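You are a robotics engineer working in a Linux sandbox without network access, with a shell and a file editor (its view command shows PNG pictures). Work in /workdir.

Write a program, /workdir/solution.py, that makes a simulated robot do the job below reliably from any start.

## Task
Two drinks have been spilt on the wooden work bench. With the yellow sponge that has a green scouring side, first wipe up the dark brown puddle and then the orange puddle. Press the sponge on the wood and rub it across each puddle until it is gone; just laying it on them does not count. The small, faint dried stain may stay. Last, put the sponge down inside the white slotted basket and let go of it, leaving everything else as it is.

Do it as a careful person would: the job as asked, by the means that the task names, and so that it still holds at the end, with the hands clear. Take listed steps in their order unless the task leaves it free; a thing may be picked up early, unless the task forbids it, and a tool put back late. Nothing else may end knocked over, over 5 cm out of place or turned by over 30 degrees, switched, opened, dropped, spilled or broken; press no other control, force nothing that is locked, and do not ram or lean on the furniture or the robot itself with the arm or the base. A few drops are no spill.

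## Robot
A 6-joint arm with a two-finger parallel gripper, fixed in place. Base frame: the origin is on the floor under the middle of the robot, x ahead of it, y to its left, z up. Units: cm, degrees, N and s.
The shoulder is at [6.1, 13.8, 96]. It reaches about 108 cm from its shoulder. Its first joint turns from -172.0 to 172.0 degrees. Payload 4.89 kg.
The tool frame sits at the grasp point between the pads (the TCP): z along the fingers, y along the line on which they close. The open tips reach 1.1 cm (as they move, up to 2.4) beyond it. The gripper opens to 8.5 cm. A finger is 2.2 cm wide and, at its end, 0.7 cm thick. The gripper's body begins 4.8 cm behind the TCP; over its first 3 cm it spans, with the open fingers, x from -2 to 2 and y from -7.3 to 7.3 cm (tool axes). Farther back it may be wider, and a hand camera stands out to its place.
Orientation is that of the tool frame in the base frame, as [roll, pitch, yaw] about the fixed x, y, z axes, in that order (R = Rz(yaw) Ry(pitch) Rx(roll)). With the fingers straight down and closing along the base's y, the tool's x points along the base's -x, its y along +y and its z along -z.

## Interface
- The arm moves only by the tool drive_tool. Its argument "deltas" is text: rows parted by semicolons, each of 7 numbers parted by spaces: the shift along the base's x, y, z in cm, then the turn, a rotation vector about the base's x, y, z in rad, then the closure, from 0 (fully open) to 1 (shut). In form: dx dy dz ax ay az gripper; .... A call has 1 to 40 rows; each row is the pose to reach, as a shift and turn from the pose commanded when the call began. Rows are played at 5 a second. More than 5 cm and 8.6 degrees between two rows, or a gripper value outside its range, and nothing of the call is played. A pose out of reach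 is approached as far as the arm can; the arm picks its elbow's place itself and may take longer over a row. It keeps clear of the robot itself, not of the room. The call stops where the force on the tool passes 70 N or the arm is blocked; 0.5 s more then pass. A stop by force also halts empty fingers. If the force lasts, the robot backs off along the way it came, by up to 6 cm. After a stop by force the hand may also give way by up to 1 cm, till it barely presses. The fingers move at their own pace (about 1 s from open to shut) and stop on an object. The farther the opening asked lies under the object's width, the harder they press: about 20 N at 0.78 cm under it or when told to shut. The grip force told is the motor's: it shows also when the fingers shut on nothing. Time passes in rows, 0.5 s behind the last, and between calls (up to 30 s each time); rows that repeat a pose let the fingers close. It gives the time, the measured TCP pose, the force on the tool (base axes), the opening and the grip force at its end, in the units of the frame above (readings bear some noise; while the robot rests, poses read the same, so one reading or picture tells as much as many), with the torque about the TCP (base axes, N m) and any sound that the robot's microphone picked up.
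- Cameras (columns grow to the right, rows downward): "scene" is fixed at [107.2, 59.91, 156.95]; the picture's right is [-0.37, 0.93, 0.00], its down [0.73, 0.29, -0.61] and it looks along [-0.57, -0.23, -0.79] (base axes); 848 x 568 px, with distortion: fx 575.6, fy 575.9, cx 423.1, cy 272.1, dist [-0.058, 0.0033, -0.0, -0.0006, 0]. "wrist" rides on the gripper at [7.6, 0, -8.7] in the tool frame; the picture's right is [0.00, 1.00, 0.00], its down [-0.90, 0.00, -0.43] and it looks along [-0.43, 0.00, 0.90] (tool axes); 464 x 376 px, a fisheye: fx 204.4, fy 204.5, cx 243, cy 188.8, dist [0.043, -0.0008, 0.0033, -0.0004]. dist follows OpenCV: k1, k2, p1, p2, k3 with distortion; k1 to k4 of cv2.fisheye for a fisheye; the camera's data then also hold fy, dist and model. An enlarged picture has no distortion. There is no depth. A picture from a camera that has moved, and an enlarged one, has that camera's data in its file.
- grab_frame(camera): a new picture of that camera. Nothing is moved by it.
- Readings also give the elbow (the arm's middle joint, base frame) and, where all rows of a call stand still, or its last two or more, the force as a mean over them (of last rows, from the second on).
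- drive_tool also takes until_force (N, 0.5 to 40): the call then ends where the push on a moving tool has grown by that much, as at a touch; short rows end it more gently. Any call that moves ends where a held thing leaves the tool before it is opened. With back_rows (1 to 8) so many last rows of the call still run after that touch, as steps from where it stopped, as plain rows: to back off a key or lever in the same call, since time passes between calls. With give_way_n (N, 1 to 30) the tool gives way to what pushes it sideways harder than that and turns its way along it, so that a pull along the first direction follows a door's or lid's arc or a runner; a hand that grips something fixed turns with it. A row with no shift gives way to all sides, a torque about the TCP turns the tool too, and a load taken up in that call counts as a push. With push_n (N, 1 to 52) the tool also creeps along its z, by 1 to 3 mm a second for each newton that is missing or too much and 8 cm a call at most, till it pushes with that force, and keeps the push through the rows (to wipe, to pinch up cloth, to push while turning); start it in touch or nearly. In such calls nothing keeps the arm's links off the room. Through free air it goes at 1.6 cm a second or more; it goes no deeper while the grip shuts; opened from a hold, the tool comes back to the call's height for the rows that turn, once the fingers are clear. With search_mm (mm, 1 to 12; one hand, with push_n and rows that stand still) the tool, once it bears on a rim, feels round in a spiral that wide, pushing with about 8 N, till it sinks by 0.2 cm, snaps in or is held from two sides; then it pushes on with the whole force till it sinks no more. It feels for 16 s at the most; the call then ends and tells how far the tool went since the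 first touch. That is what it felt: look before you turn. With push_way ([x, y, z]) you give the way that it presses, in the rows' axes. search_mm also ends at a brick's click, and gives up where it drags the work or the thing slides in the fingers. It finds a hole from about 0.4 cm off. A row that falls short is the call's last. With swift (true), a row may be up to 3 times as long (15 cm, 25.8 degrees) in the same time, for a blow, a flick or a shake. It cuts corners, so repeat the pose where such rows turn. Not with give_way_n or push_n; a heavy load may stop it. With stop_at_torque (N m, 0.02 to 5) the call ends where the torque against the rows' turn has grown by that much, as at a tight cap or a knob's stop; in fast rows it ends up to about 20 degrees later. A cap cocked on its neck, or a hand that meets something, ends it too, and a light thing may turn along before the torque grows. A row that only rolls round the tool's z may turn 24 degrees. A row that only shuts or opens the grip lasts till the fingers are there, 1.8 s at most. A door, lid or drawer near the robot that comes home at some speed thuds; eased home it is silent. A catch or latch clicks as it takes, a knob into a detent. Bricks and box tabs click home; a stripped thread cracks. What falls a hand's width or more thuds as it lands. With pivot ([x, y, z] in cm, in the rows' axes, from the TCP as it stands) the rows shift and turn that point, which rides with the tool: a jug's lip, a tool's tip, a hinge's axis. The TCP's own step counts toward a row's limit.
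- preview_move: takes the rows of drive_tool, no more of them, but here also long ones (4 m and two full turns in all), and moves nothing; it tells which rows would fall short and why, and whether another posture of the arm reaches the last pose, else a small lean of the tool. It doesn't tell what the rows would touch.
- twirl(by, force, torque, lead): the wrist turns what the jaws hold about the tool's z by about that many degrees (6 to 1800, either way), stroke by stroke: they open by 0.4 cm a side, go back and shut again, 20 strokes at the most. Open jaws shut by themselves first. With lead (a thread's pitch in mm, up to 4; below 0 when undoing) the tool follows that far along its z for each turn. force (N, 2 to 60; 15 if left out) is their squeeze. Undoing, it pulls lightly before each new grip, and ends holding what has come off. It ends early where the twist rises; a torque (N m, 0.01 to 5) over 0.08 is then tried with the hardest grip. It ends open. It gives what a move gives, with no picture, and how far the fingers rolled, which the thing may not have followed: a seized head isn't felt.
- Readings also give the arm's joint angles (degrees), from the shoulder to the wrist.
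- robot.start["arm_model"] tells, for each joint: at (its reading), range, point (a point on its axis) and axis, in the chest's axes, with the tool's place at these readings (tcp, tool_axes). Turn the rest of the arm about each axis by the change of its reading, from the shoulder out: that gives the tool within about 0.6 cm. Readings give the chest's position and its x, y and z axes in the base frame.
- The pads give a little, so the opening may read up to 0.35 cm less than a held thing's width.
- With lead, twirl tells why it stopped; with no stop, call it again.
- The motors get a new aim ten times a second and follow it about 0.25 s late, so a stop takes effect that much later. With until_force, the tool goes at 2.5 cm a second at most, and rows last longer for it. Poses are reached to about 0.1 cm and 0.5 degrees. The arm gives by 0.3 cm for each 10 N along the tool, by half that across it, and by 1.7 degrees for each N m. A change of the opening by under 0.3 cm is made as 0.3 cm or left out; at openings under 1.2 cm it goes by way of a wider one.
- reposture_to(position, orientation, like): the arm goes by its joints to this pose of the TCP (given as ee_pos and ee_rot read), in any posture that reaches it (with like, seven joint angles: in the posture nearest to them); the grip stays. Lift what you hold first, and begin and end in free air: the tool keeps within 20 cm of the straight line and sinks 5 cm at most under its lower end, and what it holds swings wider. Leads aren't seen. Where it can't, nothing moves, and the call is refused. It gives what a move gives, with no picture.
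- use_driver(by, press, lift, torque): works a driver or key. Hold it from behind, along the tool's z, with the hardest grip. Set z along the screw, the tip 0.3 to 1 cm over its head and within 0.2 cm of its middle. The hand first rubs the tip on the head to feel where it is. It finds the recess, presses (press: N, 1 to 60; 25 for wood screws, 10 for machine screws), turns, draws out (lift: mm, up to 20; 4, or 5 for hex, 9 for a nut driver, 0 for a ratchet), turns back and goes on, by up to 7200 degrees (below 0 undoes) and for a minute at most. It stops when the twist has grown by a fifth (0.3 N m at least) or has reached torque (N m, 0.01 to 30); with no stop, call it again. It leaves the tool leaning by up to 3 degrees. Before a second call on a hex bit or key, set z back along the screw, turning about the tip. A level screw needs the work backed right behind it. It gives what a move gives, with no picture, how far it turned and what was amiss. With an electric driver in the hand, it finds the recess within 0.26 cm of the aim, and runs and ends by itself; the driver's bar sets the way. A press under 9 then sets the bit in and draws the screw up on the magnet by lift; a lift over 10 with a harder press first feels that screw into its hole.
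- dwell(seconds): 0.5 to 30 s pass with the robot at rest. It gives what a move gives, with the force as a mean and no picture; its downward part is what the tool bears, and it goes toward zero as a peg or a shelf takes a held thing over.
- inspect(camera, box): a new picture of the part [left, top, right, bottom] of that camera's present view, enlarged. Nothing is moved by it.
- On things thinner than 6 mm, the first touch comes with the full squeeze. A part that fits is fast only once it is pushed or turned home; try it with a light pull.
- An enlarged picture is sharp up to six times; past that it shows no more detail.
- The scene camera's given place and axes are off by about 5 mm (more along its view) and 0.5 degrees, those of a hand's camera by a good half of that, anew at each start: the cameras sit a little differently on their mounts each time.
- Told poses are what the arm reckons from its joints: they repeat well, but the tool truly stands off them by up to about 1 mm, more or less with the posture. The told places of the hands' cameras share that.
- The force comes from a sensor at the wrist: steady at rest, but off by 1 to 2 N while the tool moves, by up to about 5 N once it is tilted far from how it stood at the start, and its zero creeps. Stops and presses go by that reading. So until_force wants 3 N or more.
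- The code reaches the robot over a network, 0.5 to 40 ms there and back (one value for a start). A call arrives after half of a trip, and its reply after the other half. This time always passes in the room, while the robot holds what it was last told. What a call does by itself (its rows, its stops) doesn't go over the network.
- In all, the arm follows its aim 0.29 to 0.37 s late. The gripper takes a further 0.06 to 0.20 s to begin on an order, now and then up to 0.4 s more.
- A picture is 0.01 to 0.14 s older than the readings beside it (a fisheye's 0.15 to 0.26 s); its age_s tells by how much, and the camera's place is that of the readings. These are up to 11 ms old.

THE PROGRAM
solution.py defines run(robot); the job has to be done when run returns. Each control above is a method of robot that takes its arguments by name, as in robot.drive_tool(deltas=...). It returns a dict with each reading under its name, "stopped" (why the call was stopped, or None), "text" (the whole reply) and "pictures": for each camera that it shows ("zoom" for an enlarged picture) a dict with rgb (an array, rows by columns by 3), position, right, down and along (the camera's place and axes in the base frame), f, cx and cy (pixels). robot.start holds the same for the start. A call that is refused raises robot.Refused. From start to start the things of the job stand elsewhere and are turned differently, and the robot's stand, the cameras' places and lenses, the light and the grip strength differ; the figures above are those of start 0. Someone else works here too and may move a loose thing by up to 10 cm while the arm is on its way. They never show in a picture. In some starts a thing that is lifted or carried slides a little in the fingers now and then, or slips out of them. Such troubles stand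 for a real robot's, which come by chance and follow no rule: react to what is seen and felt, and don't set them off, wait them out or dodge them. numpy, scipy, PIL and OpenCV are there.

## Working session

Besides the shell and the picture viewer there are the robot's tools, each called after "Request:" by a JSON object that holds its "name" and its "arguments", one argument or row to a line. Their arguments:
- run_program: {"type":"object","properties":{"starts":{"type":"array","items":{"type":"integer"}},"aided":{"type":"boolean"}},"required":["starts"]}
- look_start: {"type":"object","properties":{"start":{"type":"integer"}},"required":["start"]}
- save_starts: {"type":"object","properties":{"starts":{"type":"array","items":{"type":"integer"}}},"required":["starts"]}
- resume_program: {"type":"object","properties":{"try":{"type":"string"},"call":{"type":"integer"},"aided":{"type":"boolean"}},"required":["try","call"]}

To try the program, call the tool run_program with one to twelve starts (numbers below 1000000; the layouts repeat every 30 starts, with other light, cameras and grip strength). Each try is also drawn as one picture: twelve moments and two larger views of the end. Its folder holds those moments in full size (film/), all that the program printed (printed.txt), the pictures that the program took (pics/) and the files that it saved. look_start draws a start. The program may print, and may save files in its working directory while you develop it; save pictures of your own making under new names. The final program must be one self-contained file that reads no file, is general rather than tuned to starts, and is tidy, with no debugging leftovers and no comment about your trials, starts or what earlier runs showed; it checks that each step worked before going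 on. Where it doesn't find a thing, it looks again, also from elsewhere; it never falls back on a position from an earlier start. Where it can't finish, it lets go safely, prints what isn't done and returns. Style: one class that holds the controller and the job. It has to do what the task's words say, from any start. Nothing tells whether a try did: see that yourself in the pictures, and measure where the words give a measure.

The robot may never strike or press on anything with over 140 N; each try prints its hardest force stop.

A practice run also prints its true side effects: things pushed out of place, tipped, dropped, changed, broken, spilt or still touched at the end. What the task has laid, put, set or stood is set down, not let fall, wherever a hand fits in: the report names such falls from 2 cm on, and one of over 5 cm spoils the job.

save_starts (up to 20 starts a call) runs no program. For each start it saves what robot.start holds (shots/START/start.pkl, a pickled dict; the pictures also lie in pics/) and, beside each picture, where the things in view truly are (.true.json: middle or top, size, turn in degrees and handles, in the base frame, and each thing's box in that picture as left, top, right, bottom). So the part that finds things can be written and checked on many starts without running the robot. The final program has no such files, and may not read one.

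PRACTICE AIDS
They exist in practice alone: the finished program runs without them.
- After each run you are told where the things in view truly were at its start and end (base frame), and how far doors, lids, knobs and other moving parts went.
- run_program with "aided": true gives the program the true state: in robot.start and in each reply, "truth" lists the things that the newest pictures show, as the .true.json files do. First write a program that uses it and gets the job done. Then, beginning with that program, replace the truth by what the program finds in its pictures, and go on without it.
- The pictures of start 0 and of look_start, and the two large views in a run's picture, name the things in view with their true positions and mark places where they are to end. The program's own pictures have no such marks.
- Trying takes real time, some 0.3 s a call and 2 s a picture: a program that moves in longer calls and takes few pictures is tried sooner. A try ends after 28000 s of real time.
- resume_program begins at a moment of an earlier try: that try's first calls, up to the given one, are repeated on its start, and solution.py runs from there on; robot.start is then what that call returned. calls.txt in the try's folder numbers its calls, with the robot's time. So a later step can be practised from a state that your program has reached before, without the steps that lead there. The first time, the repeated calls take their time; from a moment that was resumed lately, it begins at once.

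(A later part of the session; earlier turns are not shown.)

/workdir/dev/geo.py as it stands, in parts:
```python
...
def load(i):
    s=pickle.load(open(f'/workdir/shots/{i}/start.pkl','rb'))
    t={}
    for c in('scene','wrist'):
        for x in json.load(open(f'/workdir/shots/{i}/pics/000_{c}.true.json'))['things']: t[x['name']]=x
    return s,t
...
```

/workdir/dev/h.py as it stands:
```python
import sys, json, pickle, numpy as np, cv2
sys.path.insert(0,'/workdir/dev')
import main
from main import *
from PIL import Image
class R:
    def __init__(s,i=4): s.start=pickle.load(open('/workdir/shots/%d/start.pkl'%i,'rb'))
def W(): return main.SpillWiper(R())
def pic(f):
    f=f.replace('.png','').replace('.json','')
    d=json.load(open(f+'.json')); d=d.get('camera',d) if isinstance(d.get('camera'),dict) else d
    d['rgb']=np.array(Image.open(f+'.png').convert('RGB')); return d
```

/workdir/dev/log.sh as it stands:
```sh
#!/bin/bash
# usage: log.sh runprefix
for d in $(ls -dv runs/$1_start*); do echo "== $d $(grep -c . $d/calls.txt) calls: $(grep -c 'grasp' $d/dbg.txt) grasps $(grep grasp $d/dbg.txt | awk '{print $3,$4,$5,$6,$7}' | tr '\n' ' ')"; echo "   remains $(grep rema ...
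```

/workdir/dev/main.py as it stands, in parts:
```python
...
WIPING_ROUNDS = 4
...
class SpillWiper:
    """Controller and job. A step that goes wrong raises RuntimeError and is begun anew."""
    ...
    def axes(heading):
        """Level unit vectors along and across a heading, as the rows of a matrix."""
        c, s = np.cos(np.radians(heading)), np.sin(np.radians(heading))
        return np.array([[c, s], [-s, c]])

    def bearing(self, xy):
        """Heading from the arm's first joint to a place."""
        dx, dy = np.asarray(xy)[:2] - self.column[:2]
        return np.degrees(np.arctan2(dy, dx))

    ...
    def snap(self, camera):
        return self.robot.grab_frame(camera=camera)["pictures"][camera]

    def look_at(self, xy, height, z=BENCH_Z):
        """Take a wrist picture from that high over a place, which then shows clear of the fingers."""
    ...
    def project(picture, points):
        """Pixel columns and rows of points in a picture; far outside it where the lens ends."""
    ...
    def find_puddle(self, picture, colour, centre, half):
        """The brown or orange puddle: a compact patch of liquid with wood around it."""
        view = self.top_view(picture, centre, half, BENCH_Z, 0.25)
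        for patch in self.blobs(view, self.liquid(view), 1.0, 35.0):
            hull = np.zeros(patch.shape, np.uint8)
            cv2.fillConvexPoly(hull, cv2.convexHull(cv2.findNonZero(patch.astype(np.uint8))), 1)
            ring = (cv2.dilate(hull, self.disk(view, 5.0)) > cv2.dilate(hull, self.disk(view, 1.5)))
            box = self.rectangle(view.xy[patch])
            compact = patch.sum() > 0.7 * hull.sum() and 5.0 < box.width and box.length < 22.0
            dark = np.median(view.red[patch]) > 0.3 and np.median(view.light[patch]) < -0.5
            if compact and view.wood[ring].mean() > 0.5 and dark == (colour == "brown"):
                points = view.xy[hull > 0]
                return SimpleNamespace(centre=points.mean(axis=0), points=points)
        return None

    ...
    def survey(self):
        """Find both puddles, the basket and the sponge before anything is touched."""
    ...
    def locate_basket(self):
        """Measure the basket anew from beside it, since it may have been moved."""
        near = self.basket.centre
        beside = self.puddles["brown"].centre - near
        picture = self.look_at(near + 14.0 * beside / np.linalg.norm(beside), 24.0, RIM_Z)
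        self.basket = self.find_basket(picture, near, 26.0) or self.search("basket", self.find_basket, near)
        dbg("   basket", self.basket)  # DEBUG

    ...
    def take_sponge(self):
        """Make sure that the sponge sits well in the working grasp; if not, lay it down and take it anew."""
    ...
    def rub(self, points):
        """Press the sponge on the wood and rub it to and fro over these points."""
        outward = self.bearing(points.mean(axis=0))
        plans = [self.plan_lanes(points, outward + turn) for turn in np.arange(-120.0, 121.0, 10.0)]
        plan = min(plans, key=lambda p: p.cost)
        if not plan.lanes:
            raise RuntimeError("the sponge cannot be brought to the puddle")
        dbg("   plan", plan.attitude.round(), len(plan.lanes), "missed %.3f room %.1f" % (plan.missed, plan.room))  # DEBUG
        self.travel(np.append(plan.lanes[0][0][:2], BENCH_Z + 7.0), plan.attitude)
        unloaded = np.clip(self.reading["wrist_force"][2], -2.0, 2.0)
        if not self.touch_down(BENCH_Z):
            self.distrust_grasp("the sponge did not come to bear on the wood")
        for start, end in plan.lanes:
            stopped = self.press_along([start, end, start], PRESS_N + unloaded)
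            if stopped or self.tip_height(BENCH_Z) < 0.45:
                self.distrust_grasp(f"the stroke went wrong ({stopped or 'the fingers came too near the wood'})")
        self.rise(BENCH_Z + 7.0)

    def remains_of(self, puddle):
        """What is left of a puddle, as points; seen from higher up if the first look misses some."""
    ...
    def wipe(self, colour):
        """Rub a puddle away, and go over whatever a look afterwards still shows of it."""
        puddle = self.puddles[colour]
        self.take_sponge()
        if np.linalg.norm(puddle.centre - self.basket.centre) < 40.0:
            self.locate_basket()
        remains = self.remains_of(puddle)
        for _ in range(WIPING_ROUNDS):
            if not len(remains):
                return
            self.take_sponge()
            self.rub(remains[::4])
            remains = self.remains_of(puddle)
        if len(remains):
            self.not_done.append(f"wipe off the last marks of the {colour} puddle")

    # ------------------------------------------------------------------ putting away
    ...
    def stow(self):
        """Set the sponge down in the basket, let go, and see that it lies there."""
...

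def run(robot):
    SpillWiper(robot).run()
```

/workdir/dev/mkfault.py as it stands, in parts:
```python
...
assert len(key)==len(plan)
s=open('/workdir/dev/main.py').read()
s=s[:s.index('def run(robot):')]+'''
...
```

Request:
{"name": "run_program", "arguments": {
  "starts": [402,433,464,495,526,557,588,619,70231,812345,450006,99129]
}}

```text
start 402: the program ran to its end; ended at 88 s after 53 calls; force stops 0; side effects: none; picture: runs/013_start402/film.png
truly, at the start (base frame, cm): sponge middle [72.8, 38.1, 77.6]; white basket top [51.2, 64.7, 76.3], turned -42.0 degrees
truly, at the end (base frame, cm): sponge middle [52.1, 64.4, 78.0]; white basket top [51.2, 64.7, 76.3], turned -42.0 degrees; slotted basket middle [51.2, 64.7, 80.5], turned -45.0 degrees; handkerchief middle [67.7, 85.7, 77.9], its own corners [[50.0, 85.8, 77.9], [67.7, 68.3, 78.0], [85.0, 86.1, 77.9], [67.9, 103.2, 78.1]], 100% lying open; table ironing board middle [60.6, 92.9, 76.9], turned -45.0 degrees; left bench drawer middle [53.0, 72.7, 64.5], slid to 0.0 (shut 0.0, open 32.0); iron middle [56.1, 108.1, 92.1], turned -54.0 degrees
truly, parts that move: right bench drawer slides from 0 (shut) to 320 (open) mm: 0 at the start, 0 to 0 on the way, 0 at the end; left bench drawer slides from 0 (shut) to 320 (open) mm: 0 at the start, 0 to 0 on the way, 0 at the end; disc player play key slides from 0 (shut) to 2 (open) mm: -0 at the start, -0 to -0 on the way, -0 at the end; disc player skip key slides from 0 (shut) to 2 (open) mm: -0 at the start, -0 to -0 on the way, -0 at the end; disc player open catch slides from 0 (shut) to 6 (open) mm: -0 at the start, -0 to -0 on the way, -0 at the end; disc player lid turns from 0 (shut) to 100 (open) degrees: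 0.1 at the start, 0.1 to 0.1 on the way, 0.1 at the end; iron heat dial turns from 0 (shut) to 270 (open) degrees: 0 at the start, 0 to 0 on the way, 0 at the end
Both puddles are wiped up and the sponge lies in the basket.

start 433: the program ran to its end; ended at 85 s after 53 calls; force stops 0; side effects: none; picture: runs/013_start433/film.png
truly, at the start (base frame, cm): sponge middle [83.1, 50.9, 77.6]; white basket top [56.4, 60.6, 76.3], turned -48.0 degrees
truly, at the end (base frame, cm): sponge middle [56.8, 60.6, 78.0]; white basket top [56.4, 60.6, 76.3], turned -48.0 degrees; slotted basket middle [56.4, 60.6, 80.5], turned -51.0 degrees; handkerchief middle [74.7, 80.0, 77.9], its own corners [[57.2, 81.7, 77.9], [73.1, 62.7, 78.0], [92.0, 78.7, 77.9], [76.6, 97.4, 78.1]], 100% lying open; table ironing board middle [68.3, 87.8, 76.9], turned -51.0 degrees; left bench drawer middle [58.9, 68.4, 64.5], slid to 0.0 (shut 0.0, open 32.0); iron heat dial middle [65.5, 103.1, 90.9], turned to 0.0 degrees (shut 0.0, open 270.0); iron middle [65.3, 103.3, 92.1], turned -59.0 degrees
truly, parts that move: left bench drawer slides from 0 (shut) to 320 (open) mm: 0 at the start, 0 to 0 on the way, 0 at the end; right bench drawer slides from 0 (shut) to 320 (open) mm: 0 at the start, 0 to 0 on the way, 0 at the end; disc player play key slides from 0 (shut) to 2 (open) mm: -0 at the start, -0 to -0 on the way, -0 at the end; disc player skip key slides from 0 (shut) to 2 (open) mm: -0 at the start, -0 to -0 on the way, -0 at the end; disc player open catch slides from 0 (shut) to 6 (open) mm: -0 at the start, -0 to -0 on the way, -0 at the end; disc player lid turns from 0 (shut) to 100 (open) degrees: 0.1 at the start, 0.1 to 0.1 on the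 way, 0.1 at the end; iron heat dial turns from 0 (shut) to 270 (open) degrees: 0 at the start, 0 to 0 on the way, 0 at the end
Both puddles are wiped up and the sponge lies in the basket.

start 464: the program ran to its end; ended at 87 s after 53 calls; force stops 0; side effects: none; picture: runs/013_start464/film.png
truly, at the start (base frame, cm): sponge middle [73.1, 47.4, 77.6]; white basket top [47.3, 73.8, 76.3], turned -41.0 degrees
truly, at the end (base frame, cm): sponge middle [47.9, 73.8, 78.0]; white basket top [47.3, 73.8, 76.3], turned -41.0 degrees; slotted basket middle [47.3, 73.8, 80.5], turned -44.0 degrees; handkerchief middle [63.2, 95.2, 77.9], its own corners [[45.6, 94.9, 77.9], [63.7, 77.8, 78.0], [80.5, 96.0, 77.9], [63.0, 112.7, 78.1]], 100% lying open; table ironing board middle [55.9, 102.2, 76.9], turned -44.0 degrees; left bench drawer middle [48.8, 81.9, 64.5], slid to 0.0 (shut 0.0, open 32.0); iron heat dial middle [51.4, 117.0, 90.9], turned to 0.0 degrees (shut 0.0, open 270.0); iron middle [51.1, 117.3, 92.1], turned -52.0 degrees
truly, parts that move: right bench drawer slides from 0 (shut) to 320 (open) mm: 0 at the start, 0 to 0 on the way, 0 at the end; left bench drawer slides from 0 (shut) to 320 (open) mm: 0 at the start, 0 to 0 on the way, 0 at the end; disc player play key slides from 0 (shut) to 2 (open) mm: -0 at the start, -0 to -0 on the way, -0 at the end; disc player skip key slides from 0 (shut) to 2 (open) mm: -0 at the start, -0 to -0 on the way, -0 at the end; disc player open catch slides from 0 (shut) to 6 (open) mm: -0 at the start, -0 to -0 on the way, -0 at the end; disc player lid turns from 0 (shut) to 100 (open) degrees: 0.1 at the start, 0.1 to 0.1 on the way, 0.1 at the end; iron heat dial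 turns from 0 (shut) to 270 (open) degrees: 0 at the start, 0 to 0 on the way, 0 at the end
Both puddles are wiped up and the sponge lies in the basket.

start 495: the program ran to its end; ended at 90 s after 57 calls; force stops 0; side effects: none; picture: runs/013_start495/film.png
truly, at the start (base frame, cm): sponge middle [73.2, 38.1, 77.6]; white basket top [47.1, 65.3, 76.3], turned -47.0 degrees; slotted basket middle [47.1, 65.3, 80.5], turned -50.0 degrees
truly, at the end (base frame, cm): sponge middle [46.9, 65.1, 78.0]; white basket top [47.1, 65.3, 76.3], turned -47.0 degrees; slotted basket middle [47.1, 65.3, 80.5], turned -50.0 degrees; handkerchief middle [65.2, 84.9, 77.9], its own corners [[47.6, 86.4, 77.9], [63.8, 67.6, 78.0], [82.5, 83.9, 77.9], [66.9, 102.3, 78.1]], 100% lying open; table ironing board middle [58.7, 92.6, 76.9], turned -50.0 degrees; iron heat dial middle [55.7, 107.9, 90.9], turned to 0.0 degrees (shut 0.0, open 270.0); iron middle [55.5, 108.1, 92.1], turned -58.0 degrees
truly, parts that move: disc player play key slides from 0 (shut) to 2 (open) mm: -0 at the start, -0 to -0 on the way, -0 at the end; disc player skip key slides from 0 (shut) to 2 (open) mm: -0 at the start, -0 to -0 on the way, -0 at the end; disc player open catch slides from 0 (shut) to 6 (open) mm: -0 at the start, -0 to -0 on the way, -0 at the end; disc player lid turns from 0 (shut) to 100 (open) degrees: 0.1 at the start, 0.1 to 0.1 on the way, 0.1 at the end; iron heat dial turns from 0 (shut) to 270 (open) degrees: 0 at the start, 0 to 0 on the way, 0 at the end
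Both puddles are wiped up and the sponge lies in the basket.

start 526: the program ran to its end; ended at 84 s after 53 calls; force stops 0; side effects: none; picture: runs/013_start526/film.png
truly, at the start (base frame, cm): sponge middle [71.0, 60.7, 77.6]; white basket top [45.5, 68.2, 76.3], turned -41.0 degrees
truly, at the end (base frame, cm): sponge middle [46.1, 68.5, 78.0]; white basket top [45.5, 68.2, 76.3], turned -41.0 degrees; slotted basket middle [45.5, 68.2, 80.5], turned -44.0 degrees; handkerchief middle [61.6, 89.6, 77.9], its own corners [[44.0, 89.3, 77.9], [61.9, 72.1, 78.0], [78.9, 90.2, 77.9], [61.5, 107.0, 78.1]], 100% lying open; table ironing board middle [54.4, 96.6, 76.9], turned -44.0 degrees; left bench drawer middle [47.1, 76.3, 64.5], slid to 0.0 (shut 0.0, open 32.0); iron heat dial middle [49.9, 111.4, 90.9], turned to 0.0 degrees (shut 0.0, open 270.0); iron middle [49.6, 111.7, 92.1], turned -53.0 degrees
truly, parts that move: left bench drawer slides from 0 (shut) to 320 (open) mm: 0 at the start, 0 to 0 on the way, 0 at the end; right bench drawer slides from 0 (shut) to 320 (open) mm: 0 at the start, 0 to 0 on the way, 0 at the end; disc player play key slides from 0 (shut) to 2 (open) mm: -0 at the start, -0 to -0 on the way, -0 at the end; disc player skip key slides from 0 (shut) to 2 (open) mm: -0 at the start, -0 to -0 on the way, -0 at the end; disc player open catch slides from 0 (shut) to 6 (open) mm: -0 at the start, -0 to -0 on the way, -0 at the end; disc player lid turns from 0 (shut) to 100 (open) degrees: 0.1 at the start, 0.1 to 0.1 on the way, 0.1 at the end; iron heat dial turns from 0 (shut) to 270 (open) degrees: 0 at the start, 0 to 0 on the way, 0 at the end
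Both puddles are wiped up and the sponge lies in the basket.

start 557: the program ran to its end; ended at 86 s after 53 calls; force stops 0; side effects: none; picture: runs/013_start557/film.png
truly, at the start (base frame, cm): sponge middle [62.9, 49.4, 77.6]; white basket top [37.5, 72.9, 76.3], turned -38.0 degrees
truly, at the end (base frame, cm): sponge middle [38.2, 72.8, 78.0]; white basket top [37.5, 72.9, 76.3], turned -38.0 degrees; slotted basket middle [37.5, 72.9, 80.5], turned -41.0 degrees; handkerchief middle [52.4, 95.1, 77.9], its own corners [[34.8, 93.9, 77.9], [53.7, 77.7, 78.0], [69.6, 96.7, 77.9], [51.3, 112.5, 78.1]], 100% lying open; table ironing board middle [44.8, 101.7, 76.9], turned -41.0 degrees; iron heat dial middle [39.5, 116.3, 90.9], turned to 0.0 degrees (shut 0.0, open 270.0); iron middle [39.2, 116.5, 92.1], turned -50.0 degrees
truly, parts that move: disc player play key slides from 0 (shut) to 2 (open) mm: -0 at the start, -0 to -0 on the way, -0 at the end; disc player skip key slides from 0 (shut) to 2 (open) mm: -0 at the start, -0 to -0 on the way, -0 at the end; disc player open catch slides from 0 (shut) to 6 (open) mm: -0 at the start, -0 to -0 on the way, -0 at the end; disc player lid turns from 0 (shut) to 100 (open) degrees: 0.1 at the start, 0.1 to 0.1 on the way, 0.1 at the end; iron heat dial turns from 0 (shut) to 270 (open) degrees: 0 at the start, 0 to 0 on the way, 0 at the end
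Both puddles are wiped up and the sponge lies in the basket.

start 588: the program ran to its end; ended at 94 s after 56 calls; force stops 0; side effects: none; picture: runs/013_start588/film.png
truly, at the start (base frame, cm): sponge middle [79.3, 51.2, 77.6]; white basket top [55.7, 62.2, 76.3], turned -47.0 degrees
truly, at the end (base frame, cm): sponge middle [55.8, 61.8, 78.0]; white basket top [55.7, 62.2, 76.3], turned -47.0 degrees; slotted basket middle [55.7, 62.2, 80.5], turned -50.0 degrees; handkerchief middle [73.9, 81.9, 77.9], its own corners [[56.3, 83.4, 77.9], [72.5, 64.5, 78.0], [91.2, 80.8, 77.9], [75.6, 99.2, 78.1]], 100% lying open; table ironing board middle [67.4, 89.6, 76.9], turned -50.0 degrees; left bench drawer middle [58.2, 70.1, 64.5], slid to 0.0 (shut 0.0, open 32.0); iron heat dial middle [64.5, 104.8, 90.9], turned to 0.0 degrees (shut 0.0, open 270.0)
truly, parts that move: left bench drawer slides from 0 (shut) to 320 (open) mm: 0 at the start, 0 to 0 on the way, 0 at the end; right bench drawer slides from 0 (shut) to 320 (open) mm: 0 at the start, 0 to 0 on the way, 0 at the end; disc player play key slides from 0 (shut) to 2 (open) mm: -0 at the start, -0 to -0 on the way, -0 at the end; disc player skip key slides from 0 (shut) to 2 (open) mm: -0 at the start, -0 to -0 on the way, -0 at the end; disc player open catch slides from 0 (shut) to 6 (open) mm: -0 at the start, -0 to -0 on the way, -0 at the end; disc player lid turns from 0 (shut) to 100 (open) degrees: 0.1 at the start, 0.1 to 0.1 on the way, 0.1 at the end; iron heat dial turns from 0 (shut) to 270 (open) degrees: 0 at the start, 0 to 0 on the way, 0 at the end
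Both puddles are wiped up and the sponge lies in the basket.

start 619: the program ran to its end; ended at 112 s after 70 calls; force stops 0; side effects: none; picture: runs/013_start619/film.png
truly, at the start (base frame, cm): sponge middle [84.9, 56.2, 77.6]; white basket top [56.6, 66.6, 76.3], turned -44.0 degrees
truly, at the end (base frame, cm): sponge middle [57.4, 66.9, 78.0]; white basket top [56.6, 66.6, 76.3], turned -44.0 degrees; slotted basket middle [56.6, 66.6, 80.5], turned -47.0 degrees; handkerchief middle [73.8, 87.1, 77.9], its own corners [[56.2, 87.7, 77.9], [73.2, 69.7, 78.0], [91.1, 86.9, 77.9], [74.6, 104.5, 78.1]], 100% lying open; table ironing board middle [66.9, 94.5, 76.9], turned -47.0 degrees; iron middle [63.0, 109.8, 92.1], turned -56.0 degrees
truly, parts that move: right bench drawer slides from 0 (shut) to 320 (open) mm: 0 at the start, 0 to 0 on the way, 0 at the end; left bench drawer slides from 0 (shut) to 320 (open) mm: 0 at the start, 0 to 0 on the way, 0 at the end; disc player play key slides from 0 (shut) to 2 (open) mm: -0 at the start, -0 to -0 on the way, -0 at the end; disc player skip key slides from 0 (shut) to 2 (open) mm: -0 at the start, -0 to -0 on the way, -0 at the end; disc player open catch slides from 0 (shut) to 6 (open) mm: -0 at the start, -0 to -0 on the way, -0 at the end; disc player lid turns from 0 (shut) to 100 (open) degrees: 0.1 at the start, 0.1 to 0.1 on the way, 0.1 at the end; iron heat dial turns from 0 (shut) to 270 (open) degrees: 0 at the start, 0 to 0 on the way, 0 at the end
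Both puddles are wiped up and the sponge lies in the basket.

start 70231: the program ran to its end; ended at 115 s after 70 calls; force stops 0; side effects: none; picture: runs/013_start70231/film.png
truly, at the start (base frame, cm): sponge middle [68.0, 72.3, 77.6]
truly, at the end (base frame, cm): sponge middle [43.3, 74.1, 78.0]; white basket top [43.1, 74.4, 76.3], turned -36.0 degrees; slotted basket middle [43.1, 74.4, 80.5], turned -39.0 degrees; handkerchief middle [57.2, 97.1, 77.9], its own corners [[39.6, 95.3, 77.9], [59.1, 79.8, 78.0], [74.3, 99.4, 77.9], [55.5, 114.5, 78.1]], 100% lying open; table ironing board middle [49.3, 103.5, 76.9], turned -39.0 degrees; left bench drawer middle [43.9, 82.6, 64.5], slid to 0.0 (shut 0.0, open 32.0); iron middle [43.3, 118.1, 92.1], turned -48.0 degrees
truly, parts that move: left bench drawer slides from 0 (shut) to 320 (open) mm: 0 at the start, 0 to 0 on the way, 0 at the end; right bench drawer slides from 0 (shut) to 320 (open) mm: 0 at the start, 0 to 0 on the way, 0 at the end; disc player play key slides from 0 (shut) to 2 (open) mm: -0 at the start, -0 to -0 on the way, -0 at the end; disc player skip key slides from 0 (shut) to 2 (open) mm: -0 at the start, -0 to -0 on the way, -0 at the end; disc player open catch slides from 0 (shut) to 6 (open) mm: -0 at the start, -0 to -0 on the way, -0 at the end; disc player lid turns from 0 (shut) to 100 (open) degrees: 0.1 at the start, 0.1 to 0.1 on the way, 0.1 at the end; iron heat dial turns from 0 (shut) to 270 (open) degrees: 0 at the start, 0 to 0 on the way, 0 at the end
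Both puddles are wiped up and the sponge lies in the basket.

start 812345: the program ran to its end; ended at 110 s after 70 calls; force stops 0; side effects: none; picture: runs/013_start812345/film.png
truly, at the start (base frame, cm): sponge middle [70.2, 73.9, 77.6]; white basket top [45.5, 74.5, 76.3], turned -39.0 degrees
truly, at the end (base frame, cm): sponge middle [45.7, 74.5, 78.0]; white basket top [45.5, 74.5, 76.3], turned -39.0 degrees; slotted basket middle [45.5, 74.5, 80.5], turned -42.0 degrees; handkerchief middle [60.5, 96.6, 77.9], its own corners [[42.9, 95.5, 77.9], [61.7, 79.2, 78.0], [77.8, 98.1, 77.9], [59.6, 114.0, 78.1]], 100% lying open; table ironing board middle [53.0, 103.3, 76.9], turned -42.0 degrees; left bench drawer middle [46.7, 82.7, 64.5], slid to 0.0 (shut 0.0, open 32.0); iron heat dial middle [47.8, 117.9, 90.9], turned to 0.0 degrees (shut 0.0, open 270.0); iron middle [47.5, 118.1, 92.1], turned -50.0 degrees
truly, parts that move: left bench drawer slides from 0 (shut) to 320 (open) mm: 0 at the start, 0 to 0 on the way, 0 at the end; right bench drawer slides from 0 (shut) to 320 (open) mm: 0 at the start, 0 to 0 on the way, 0 at the end; disc player play key slides from 0 (shut) to 2 (open) mm: -0 at the start, -0 to -0 on the way, -0 at the end; disc player skip key slides from 0 (shut) to 2 (open) mm: -0 at the start, -0 to -0 on the way, -0 at the end; disc player open catch slides from 0 (shut) to 6 (open) mm: -0 at the start, -0 to -0 on the way, -0 at the end; disc player lid turns from 0 (shut) to 100 (open) degrees: 0.1 at the start, 0.1 to 0.1 on the way, 0.1 at the end; iron heat dial turns from 0 (shut) to 270 (open) degrees: 0 at the start, 0 to 0 on the way, 0 at the end
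Both puddles are wiped up and the sponge lies in the basket.

start 450006: the program ran to its end; ended at 94 s after 57 calls; force stops 0; side effects: none; picture: runs/013_start450006/film.png
truly, at the start (base frame, cm): sponge middle [76.0, 42.3, 77.6]; slotted basket middle [44.3, 67.5, 80.5], turned -46.0 degrees
truly, at the end (base frame, cm): sponge middle [44.1, 67.5, 78.0]; white basket top [44.3, 67.5, 76.3], turned -43.0 degrees; slotted basket middle [44.3, 67.5, 80.5], turned -46.0 degrees; handkerchief middle [61.1, 88.3, 77.9], its own corners [[43.5, 88.7, 77.9], [60.8, 70.8, 78.0], [78.4, 88.3, 77.9], [61.6, 105.7, 78.1]], 100% lying open; table ironing board middle [54.1, 95.6, 76.9], turned -46.0 degrees; left bench drawer middle [46.2, 75.5, 64.5], slid to 0.0 (shut 0.0, open 32.0); iron heat dial middle [50.2, 110.6, 90.9], turned to 0.0 degrees (shut 0.0, open 270.0); iron middle [50.0, 110.8, 92.1], turned -55.0 degrees
truly, parts that move: right bench drawer slides from 0 (shut) to 320 (open) mm: 0 at the start, 0 to 0 on the way, 0 at the end; disc player open catch slides from 0 (shut) to 6 (open) mm: -0 at the start, -0 to -0 on the way, -0 at the end; disc player skip key slides from 0 (shut) to 2 (open) mm: -0 at the start, -0 to -0 on the way, -0 at the end; left bench drawer slides from 0 (shut) to 320 (open) mm: 0 at the start, 0 to 0 on the way, 0 at the end; disc player play key slides from 0 (shut) to 2 (open) mm: -0 at the start, -0 to -0 on the way, -0 at the end; disc player lid turns from 0 (shut) to 100 (open) degrees: 0.1 at the start, 0.1 to 0.1 on the way, 0.1 at the end; iron heat dial turns from 0 (shut) to 270 (open) degrees: 0 at the start, 0 to 0 on the way, 0 at the end
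Both puddles are wiped up and the sponge lies in the basket.

start 99129: the program ran to its end; ended at 113 s after 70 calls; force stops 0; side effects: none; picture: runs/013_start99129/film.png
truly, at the start (base frame, cm): sponge middle [70.5, 67.0, 77.6]; white basket top [42.1, 73.3, 76.3], turned -38.0 degrees
truly, at the end (base frame, cm): sponge middle [42.5, 73.4, 78.0]; white basket top [42.1, 73.3, 76.3], turned -38.0 degrees; slotted basket middle [42.1, 73.3, 80.5], turned -41.0 degrees; handkerchief middle [56.8, 95.6, 77.9], its own corners [[39.2, 94.2, 77.9], [58.3, 78.2, 78.0], [74.0, 97.4, 77.9], [55.6, 113.0, 78.1]], 100% lying open; table ironing board middle [49.2, 102.2, 76.9], turned -41.0 degrees; left bench drawer middle [43.2, 81.4, 64.5], slid to 0.0 (shut 0.0, open 32.0); iron heat dial middle [43.7, 116.7, 90.9], turned to 0.0 degrees (shut 0.0, open 270.0); iron middle [43.5, 116.9, 92.1], turned -49.0 degrees
truly, parts that move: right bench drawer slides from 0 (shut) to 320 (open) mm: 0 at the start, 0 to 0 on the way, 0 at the end; left bench drawer slides from 0 (shut) to 320 (open) mm: 0 at the start, 0 to 0 on the way, 0 at the end; disc player play key slides from 0 (shut) to 2 (open) mm: -0 at the start, -0 to -0 on the way, -0 at the end; disc player skip key slides from 0 (shut) to 2 (open) mm: -0 at the start, -0 to -0 on the way, -0 at the end; disc player open catch slides from 0 (shut) to 6 (open) mm: -0 at the start, -0 to -0 on the way, -0 at the end; disc player lid turns from 0 (shut) to 100 (open) degrees: 0.1 at the start, 0.1 to 0.1 on the way, 0.1 at the end; iron heat dial turns from 0 (shut) to 270 (open) degrees: 0 at the start, 0 to 0 on the way, 0 at the end
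Both puddles are wiped up and the sponge lies in the basket.
```

```bash
cd /workdir; bash dev/log.sh 013; python3 dev/after.py 013
```

```text
== runs/013_start402 53 calls: 1 grasps 15. 0.] True [0.05 0.02] 
   remains 100.9 0.0 81.0 0.0  | plans 4 0.000 2.9;4 0.000 4.0; | touch T1.69 T1.83 T1.92 
   seat -4.52/-0.24 -5.01/-0.24 -5.00/-0.24 -5.04/-0.24 -4.96/-0.29 -5.00/-0.18 -4.95/-0.28  | zmin 79.11
== runs/013_start433 53 calls: 1 grasps 15. 0.] True [ 0.1 
   remains 91.3 0.0 82.6 0.0  | plans 4 0.000 3.1;4 0.000 4.0; | touch T1.69 T1.76 T2.0 
   seat -4.48/0.16 -4.93/0.23 -4.91/0.25 -4.94/0.24 -4.90/0.26 -4.88/0.27 -4.87/0.16  | zmin 79.09
== runs/013_start464 53 calls: 1 grasps 15. 0.] True [0.05 0.08] 
   remains 103.5 0.0 84.2 0.0  | plans 4 0.000 3.3;4 0.000 4.0; | touch T1.69 T1.78 T1.81 
   seat -4.53/-0.10 -4.98/-0.05 -5.02/0.01 -4.96/-0.03 -4.97/0.00 -4.97/0.00 -4.95/-0.07  | zmin 79.1
== runs/013_start495 57 calls: 1 grasps 15. 0.] True [0.46 0.03] 
   remains 110.9 0.0 96.6 0.0  | plans 4 0.000 3.3;5 0.000 4.0; | touch T1.77 T1.82 T1.85 
   seat -4.35/0.04 -4.84/0.08 -4.84/0.10 -4.85/0.07 -4.84/0.12 -4.84/0.06 -4.90/-0.01  | zmin 79.14
== runs/013_start526 53 calls: 1 grasps 15. 0.] True [0.04 0.02] 
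   remains 91.8 0.0 83.2 0.0  | plans 4 0.000 3.4;4 0.000 4.0; | touch T1.65 T1.69 T1.83 
   seat -4.65/0.04 -4.96/0.02 -5.10/-0.00 -5.04/-0.03 -5.02/0.03 -5.02/0.06 -5.02/-0.04  | zmin 79.12
== runs/013_start557 53 calls: 1 grasps 15. 0.] True [ 0.16 
   remains 102.2 0.0 82.5 0.0  | plans 4 0.000 3.2;4 0.000 4.0; | touch T1.64 T1.68 T1.88 
   seat -4.49/-0.17 -4.88/-0.17 -4.98/-0.11 -5.05/-0.15 -4.95/-0.15 -4.97/-0.10 -4.92/-0.24  | zmin 79.08
== runs/013_start588 56 calls: 1 grasps 15. 0.] True [0.44 0.01] 
   remains 113.1 0.0 84.6 0.0  | plans 4 0.000 2.7;4 0.000 4.0; | touch T1.74 T1.71 T1.95 
   seat -4.34/-0.13 -4.83/-0.10 -4.86/-0.09 -4.86/-0.12 -4.88/-0.07 -4.86/-0.09 -4.88/-0.19  | zmin 79.14
== runs/013_start619 70 calls: 2 grasps 22. 0.] False [0.11 0.05] 15. 0.] True [0.04 0.1 
   remains 104.3 0.0 81.7 0.0  | plans 4 0.000 2.9;4 0.000 4.0; | touch T1.66 T1.83 T1.75 T1.94 
   seat -4.54/0.31 -4.65/0.31 -4.97/0.26 -5.04/0.27 -5.04/0.23 -4.99/0.32 -5.06/0.28 -4.97/0.22  | zmin 79.12
== runs/013_start70231 70 calls: 2 grasps 22. 0.] False [ 0.57 15. 0.] True [0.35 0.01] 
   remains 109.3 0.0 85.0 0.0  | plans 4 0.000 3.3;4 0.000 4.0; | touch T1.77 T1.74 T1.77 T1.89 
   seat -4.21/-0.30 -4.53/-0.32 -4.93/-0.32 -5.04/-0.33 -5.05/-0.36 -5.03/-0.39 -4.94/-0.28 -4.93/-0.33  | zmin 79.15
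== runs/013_start99129 70 calls: 2 grasps 15. 4.] False [ 0.15 15. 0.] True [ 0.25 
   remains 105.7 0.0 91.7 0.0  | plans 4 0.000 3.3;4 0.000 4.0; | touch T1.76 T1.74 T1.85 T1.88 
   seat -4.60/-0.32 -4.52/-0.19 -4.92/-0.18 -4.97/-0.18 -5.05/-0.17 -5.01/-0.14 -4.97/-0.18 -4.97/-0.24  | zmin 79.16
== runs/013_start450006 57 calls: 1 grasps 15. 0.] True [0.39 0. 
   remains 96.3 0.0 92.5 0.0  | plans 4 0.000 3.7;5 0.000 4.0; | touch T1.78 T1.84 T1.92 
   seat -4.52/-0.10 -4.80/-0.06 -4.97/-0.07 -4.96/-0.01 -4.98/-0.04 -4.94/-0.08 -4.97/0.01  | zmin 79.17
== runs/013_start812345 70 calls: 2 grasps 22. 0.] False [0.49 0.03] 15. 0.] True [ 0.18 
   remains 107.3 0.0 85.2 0.0  | plans 4 0.000 3.3;4 0.000 4.0; | touch T1.65 T1.84 T1.75 T1.95 
   seat -4.30/-0.09 -4.60/-0.10 -5.00/-0.13 -5.03/-0.10 -5.03/-0.14 -4.97/-0.07 -4.93/-0.05 -4.98/-0.14  | zmin 79.17
```

View /tmp/a.png

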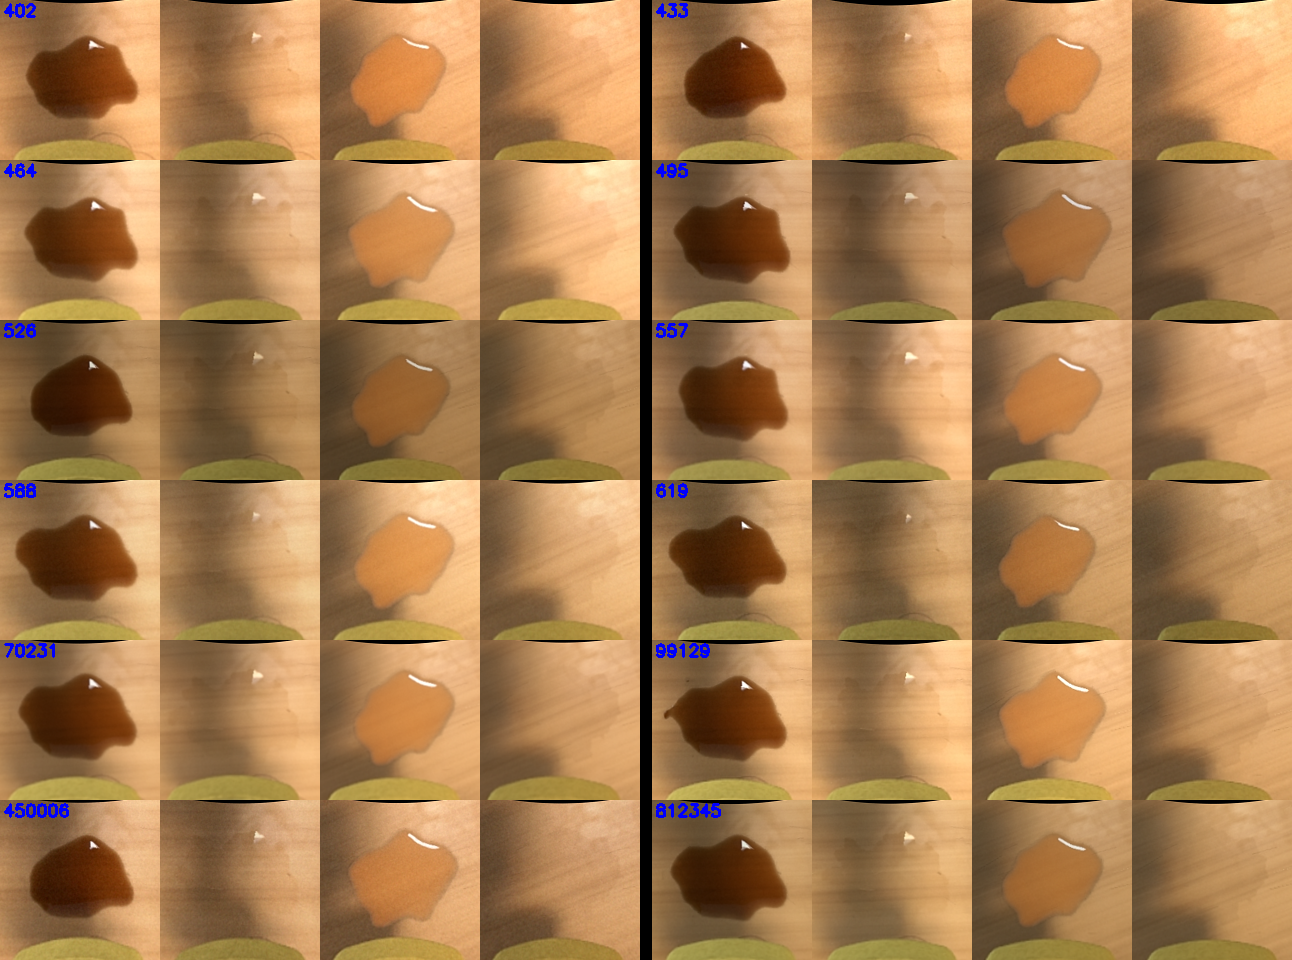

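```bash
cd /workdir; python3 - <<'E'
s=open('dev/main.py').read()
s=s[:s.index('def run(robot):\n    SpillWiper')]
s+='''
def run(robot):
    w = SpillWiper(robot)
    w.survey(); w.take_sponge(); w.locate_basket()
    out = {}
    def shot(name, pud):
        p = w.look_at(pud.centre, 24.0)
        robot.dwell(seconds=0.5)
        acc = []
        for k in range(3):
            p = w.snap("wrist")
            st = np.arange(240) * .1 - 12
            ax = w.axes(w.bearing(pud.centre))
            a, b = np.meshgrid(st, st); xy = pud.centre + b[..., None] * ax[0] + a[..., None] * ax[1]
            u, v = w.project(p, np.dstack([xy, np.full(a.shape, 76.)]))
            acc.append(cv2.remap(np.asarray(p["rgb"], np.float32), u, v, cv2.INTER_LINEAR))
        out[name] = np.mean(acc, axis=0)
        np.savez("film.npz", **out)
        print(name, w.reading["clock"])
    for col in ("brown", "orange"):
        pud = w.puddles[col]
        shot(col + "0", pud)
        pts = w.remains_of(pud)[::4]
        w.rub(pts); shot(col + "1", pud)
        w.rub(pts); shot(col + "2", pud)
        w.rub(pud.centre + (pts - pud.centre) * 1.3); shot(col + "3", pud)
        for k in range(8): robot.dwell(seconds=30)
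        shot(col + "4", pud)
    w.stow()
'''
open('solution.py','w').write(s)
E
```

```text
(no output)
```

Request:
{"name": "run_program", "arguments": {
  "starts": [464],
  "aided": true
}}

```text
start 464: the program ran to its end; ended at 693 s after 153 calls; force stops 0; side effects: none; picture: runs/014_start464/film.png
truly, at the start (base frame, cm): sponge middle [73.1, 47.4, 77.6]; white basket top [47.3, 73.8, 76.3], turned -41.0 degrees
truly, at the end (base frame, cm): sponge middle [47.8, 73.8, 78.0]; white basket top [47.3, 73.8, 76.3], turned -41.0 degrees; slotted basket middle [47.3, 73.8, 80.5], turned -44.0 degrees; handkerchief middle [63.2, 95.2, 77.9], its own corners [[45.6, 94.9, 77.9], [63.7, 77.8, 78.0], [80.5, 96.0, 77.9], [63.0, 112.7, 78.1]], 100% lying open; table ironing board middle [55.9, 102.2, 76.9], turned -44.0 degrees; left bench drawer middle [48.8, 81.9, 64.5], slid to 0.0 (shut 0.0, open 32.0); iron heat dial middle [51.4, 117.0, 90.9], turned to 0.0 degrees (shut 0.0, open 270.0); iron middle [51.1, 117.3, 92.1], turned -52.0 degrees
truly, parts that move: right bench drawer slides from 0 (shut) to 320 (open) mm: 0 at the start, 0 to 0 on the way, 0 at the end; left bench drawer slides from 0 (shut) to 320 (open) mm: 0 at the start, 0 to 0 on the way, 0 at the end; disc player play key slides from 0 (shut) to 2 (open) mm: -0 at the start, -0 to -0 on the way, -0 at the end; disc player skip key slides from 0 (shut) to 2 (open) mm: -0 at the start, -0 to -0 on the way, -0 at the end; disc player open catch slides from 0 (shut) to 6 (open) mm: -0 at the start, -0 to -0 on the way, -0 at the end; disc player lid turns from 0 (shut) to 100 (open) degrees: 0.1 at the start, 0.1 to 0.1 on the way, 0.1 at the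 end; iron heat dial turns from 0 (shut) to 270 (open) degrees: 0 at the start, 0 to 0 on the way, 0 at the end
brown0 24.3
brown1 51.2
brown2 76.8
brown3 110.0
brown4 356.6
orange0 360.4
orange1 381.6
orange2 401.7
orange3 428.2
orange4 674.8
```

```bash
cd /workdir; cp dev/main.py solution.py; python3 - <<'E'
import numpy as np, cv2
from PIL import Image
d=np.load('runs/014_start464/film.npz')
rows=[]
for c in('brown','orange'):
    rows.append(np.hstack([d[c+str(k)] for k in range(5)]).clip(0,255).astype('u1'))
    def y(k):
        l=np.log(cv2.GaussianBlur(d[c+str(k)],(0,0),1.5)+2); return l[...,0]-l[...,2]
    ref=y(4)
    t=[]
    for k in range(5):
        df=y(k)-ref; df-=np.median(df[60:180,:20])
        print(c,k,'sum log(R/B) excess over box, cm2: %.2f'%(df[40:190,30:210].sum()*.01),'centre %.3f'%df[100:140,100:140].mean())
        t.append(np.repeat(np.clip(128+df*800,0,255)[...,None],3,2))
    rows.append(np.hstack(t).astype('u1'))
Image.fromarray(np.vstack(rows)).save('/tmp/a.png')
E
```

```text
brown 0 sum log(R/B) excess over box, cm2: 125.62 centre 1.622
brown 1 sum log(R/B) excess over box, cm2: 8.26 centre 0.049
brown 2 sum log(R/B) excess over box, cm2: 1.71 centre -0.001
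brown 3 sum log(R/B) excess over box, cm2: 2.40 centre 0.004
brown 4 sum log(R/B) excess over box, cm2: 0.00 centre 0.000
orange 0 sum log(R/B) excess over box, cm2: 30.48 centre 0.373
orange 1 sum log(R/B) excess over box, cm2: 2.35 centre 0.016
orange 2 sum log(R/B) excess over box, cm2: -0.32 centre -0.002
orange 3 sum log(R/B) excess over box, cm2: -0.18 centre -0.001
orange 4 sum log(R/B) excess over box, cm2: 0.00 centre 0.000
```

View /tmp/a.png

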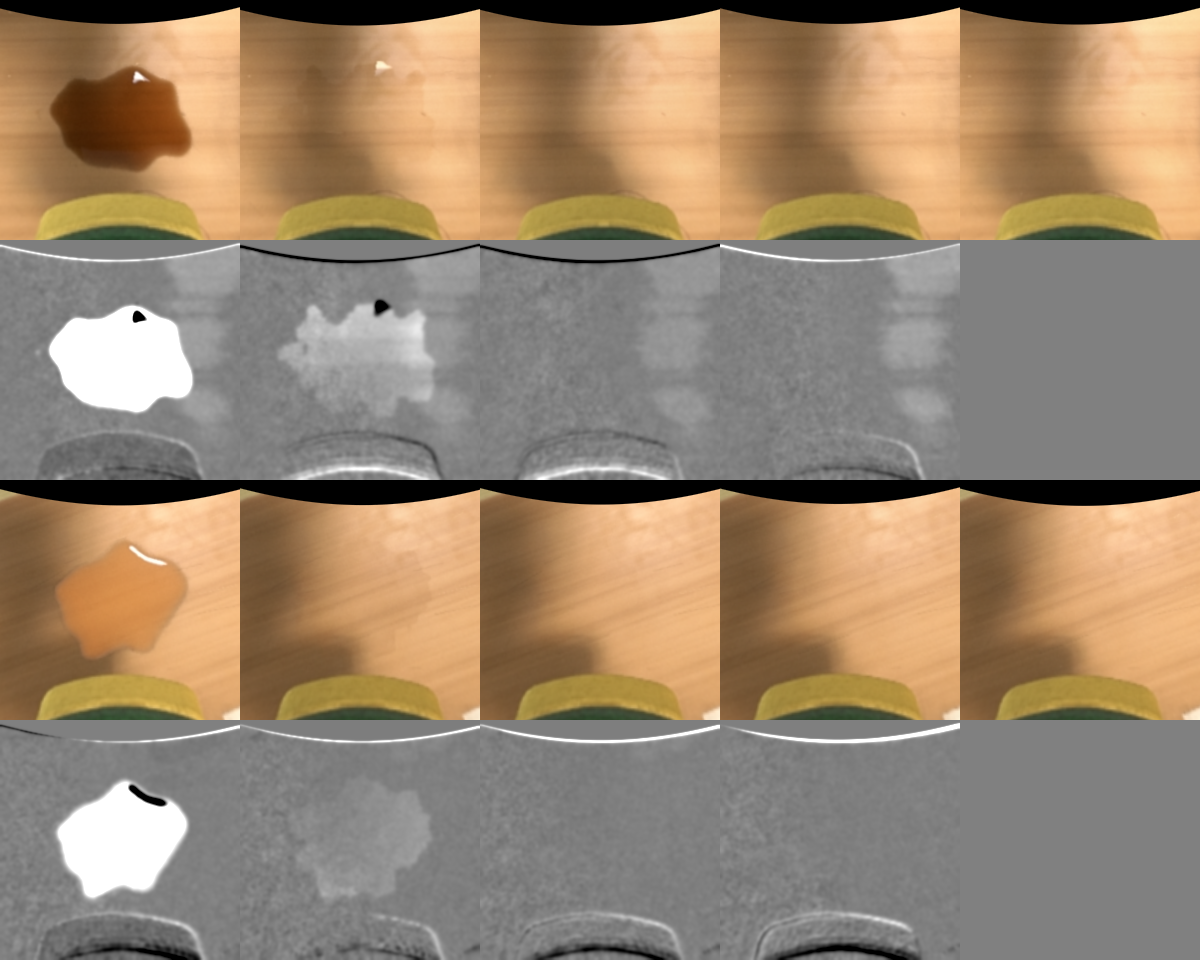

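```bash
cd /workdir; python3 - <<'E'
p='dev/main.py'
s=open(p).read()
def rep(a,b):
    global s
    assert s.count(a)==1,a
    s=s.replace(a,b)
rep("return SimpleNamespace(centre=points.mean(axis=0), points=points)","return SimpleNamespace(centre=points.mean(axis=0), points=points, to_rub=points)")
rep('''        """Press the sponge on the wood and rub it to and fro over these points."""
''','''        """Press the sponge on the wood and rub it to and fro over these points.

        Each lane is rubbed twice over: the first time leaves a film too thin to show in a picture.
        """
''')
rep("for start, end in plan.lanes:\n            stopped","for start, end in plan.lanes + plan.lanes[::-1]:\n            stopped")
rep('''        remains = self.remains_of(puddle)
        for _ in range(WIPING_ROUNDS):
            if not len(remains):
                return
            self.take_sponge()
            self.rub(remains[::4])
            remains = self.remains_of(puddle)
        if len(remains):
''','''        for _ in range(WIPING_ROUNDS):
            puddle.to_rub = np.concatenate([puddle.to_rub, self.remains_of(puddle)[::4]])
            if not len(puddle.to_rub):
                return
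            self.take_sponge()
            self.rub(puddle.to_rub)
            puddle.to_rub = np.empty((0, 2))
        if len(self.remains_of(puddle)):
''')
open(p,'w').write(s)
s=s[:s.index('def run(robot):\n    SpillWiper')]
s+='''
def run(robot):
    w = SpillWiper(robot)
    w.survey()
    out = {}
    def shot(name, pud):
        p = w.look_at(pud.centre, 24.0)
        acc = []
        for k in range(2):
            p = w.snap("wrist")
            st = np.arange(240) * .1 - 12
            ax = w.axes(w.bearing(pud.centre))
            a, b = np.meshgrid(st, st); xy = pud.centre + b[..., None] * ax[0] + a[..., None] * ax[1]
            u, v = w.project(p, np.dstack([xy, np.full(a.shape, 76.)]))
            acc.append(cv2.remap(np.asarray(p["rgb"], np.float32), u, v, cv2.INTER_LINEAR))
        out[name] = np.mean(acc, axis=0)
        np.savez("film.npz", **out)
    w.take_sponge()
    for col in ("brown", "orange"):
        pud = w.puddles[col]
        shot(col + "0", pud)
        w.wipe(col); shot(col + "1", pud)
        w.rub(pud.centre + (pud.points - pud.centre) * 1.3); shot(col + "2", pud)
    w.stow()
'''
open('solution.py','w').write(s)
E
```

```text
(no output)
```

Request:
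{"name": "run_program", "arguments": {
  "starts": [464,495,247],
  "aided": true
}}

```text
start 464: the program ran to its end; ended at 221 s after 116 calls; force stops 0; side effects: none; picture: runs/015_start464/film.png
truly, at the start (base frame, cm): sponge middle [73.1, 47.4, 77.6]; white basket top [47.3, 73.8, 76.3], turned -41.0 degrees
truly, at the end (base frame, cm): sponge middle [47.8, 73.8, 78.0]; white basket top [47.3, 73.8, 76.3], turned -41.0 degrees; slotted basket middle [47.3, 73.8, 80.5], turned -44.0 degrees; handkerchief middle [63.2, 95.2, 77.9], its own corners [[45.6, 94.9, 77.9], [63.7, 77.8, 78.0], [80.5, 96.0, 77.9], [63.0, 112.7, 78.1]], 100% lying open; table ironing board middle [55.9, 102.2, 76.9], turned -44.0 degrees; left bench drawer middle [48.8, 81.9, 64.5], slid to 0.0 (shut 0.0, open 32.0); iron heat dial middle [51.4, 117.0, 90.9], turned to 0.0 degrees (shut 0.0, open 270.0); iron middle [51.1, 117.3, 92.1], turned -52.0 degrees
truly, parts that move: right bench drawer slides from 0 (shut) to 320 (open) mm: 0 at the start, 0 to 0 on the way, 0 at the end; left bench drawer slides from 0 (shut) to 320 (open) mm: 0 at the start, 0 to 0 on the way, 0 at the end; disc player play key slides from 0 (shut) to 2 (open) mm: -0 at the start, -0 to -0 on the way, -0 at the end; disc player skip key slides from 0 (shut) to 2 (open) mm: -0 at the start, -0 to -0 on the way, -0 at the end; disc player open catch slides from 0 (shut) to 6 (open) mm: -0 at the start, -0 to -0 on the way, -0 at the end; disc player lid turns from 0 (shut) to 100 (open) degrees: 0.1 at the start, 0.1 to 0.1 on the way, 0.1 at the end; iron heat dial turns from 0 (shut) to 270 (open) degrees: 0 at the start, 0 to 0 on the way, 0 at the end

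start 495: the program ran to its end; ended at 219 s after 119 calls; force stops 0; side effects: none; picture: runs/015_start495/film.png
truly, at the start (base frame, cm): sponge middle [73.2, 38.1, 77.6]; white basket top [47.1, 65.3, 76.3], turned -47.0 degrees; slotted basket middle [47.1, 65.3, 80.5], turned -50.0 degrees
truly, at the end (base frame, cm): sponge middle [46.9, 65.4, 78.0]; white basket top [47.1, 65.3, 76.3], turned -47.0 degrees; slotted basket middle [47.1, 65.3, 80.5], turned -50.0 degrees; handkerchief middle [65.2, 84.9, 77.9], its own corners [[47.6, 86.4, 77.9], [63.8, 67.6, 78.0], [82.5, 83.9, 77.9], [66.9, 102.3, 78.1]], 100% lying open; table ironing board middle [58.7, 92.6, 76.9], turned -50.0 degrees; iron heat dial middle [55.7, 107.9, 90.9], turned to 0.0 degrees (shut 0.0, open 270.0); iron middle [55.5, 108.1, 92.1], turned -58.0 degrees
truly, parts that move: disc player play key slides from 0 (shut) to 2 (open) mm: -0 at the start, -0 to -0 on the way, -0 at the end; disc player skip key slides from 0 (shut) to 2 (open) mm: -0 at the start, -0 to -0 on the way, -0 at the end; disc player open catch slides from 0 (shut) to 6 (open) mm: -0 at the start, -0 to -0 on the way, -0 at the end; disc player lid turns from 0 (shut) to 100 (open) degrees: 0.1 at the start, 0.1 to 0.1 on the way, 0.1 at the end; iron heat dial turns from 0 (shut) to 270 (open) degrees: 0 at the start, 0 to 0 on the way, 0 at the end

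start 247: the program ran to its end; ended at 211 s after 118 calls; force stops 0; side effects: none; picture: runs/015_start247/film.png
truly, at the start (base frame, cm): sponge middle [66.1, 40.6, 77.6]; white basket top [43.5, 73.1, 76.3], turned -41.0 degrees
truly, at the end (base frame, cm): sponge middle [43.3, 72.8, 78.0]; white basket top [43.5, 73.1, 76.3], turned -41.0 degrees; slotted basket middle [43.5, 73.1, 80.5], turned -44.0 degrees; handkerchief middle [59.5, 94.5, 77.9], its own corners [[41.8, 94.2, 77.9], [59.9, 77.1, 78.0], [76.8, 95.3, 77.9], [59.3, 112.0, 78.1]], 100% lying open; table ironing board middle [52.2, 101.5, 76.9], turned -44.0 degrees; iron heat dial middle [47.7, 116.4, 90.9], turned to 0.0 degrees (shut 0.0, open 270.0); iron middle [47.4, 116.6, 92.1], turned -52.0 degrees
truly, parts that move: right bench drawer slides from 0 (shut) to 320 (open) mm: 0 at the start, 0 to 0 on the way, 0 at the end; left bench drawer slides from 0 (shut) to 320 (open) mm: 0 at the start, 0 to 0 on the way, 0 at the end; disc player play key slides from 0 (shut) to 2 (open) mm: -0 at the start, -0 to -0 on the way, -0 at the end; disc player skip key slides from 0 (shut) to 2 (open) mm: -0 at the start, -0 to -0 on the way, -0 at the end; disc player open catch slides from 0 (shut) to 6 (open) mm: -0 at the start, -0 to -0 on the way, -0 at the end; disc player lid turns from 0 (shut) to 100 (open) degrees: 0.1 at the start, 0.1 to 0.1 on the way, 0.1 at the end; iron heat dial turns from 0 (shut) to 270 (open) degrees: 0 at the start, 0 to 0 on the way, 0 at the end
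```

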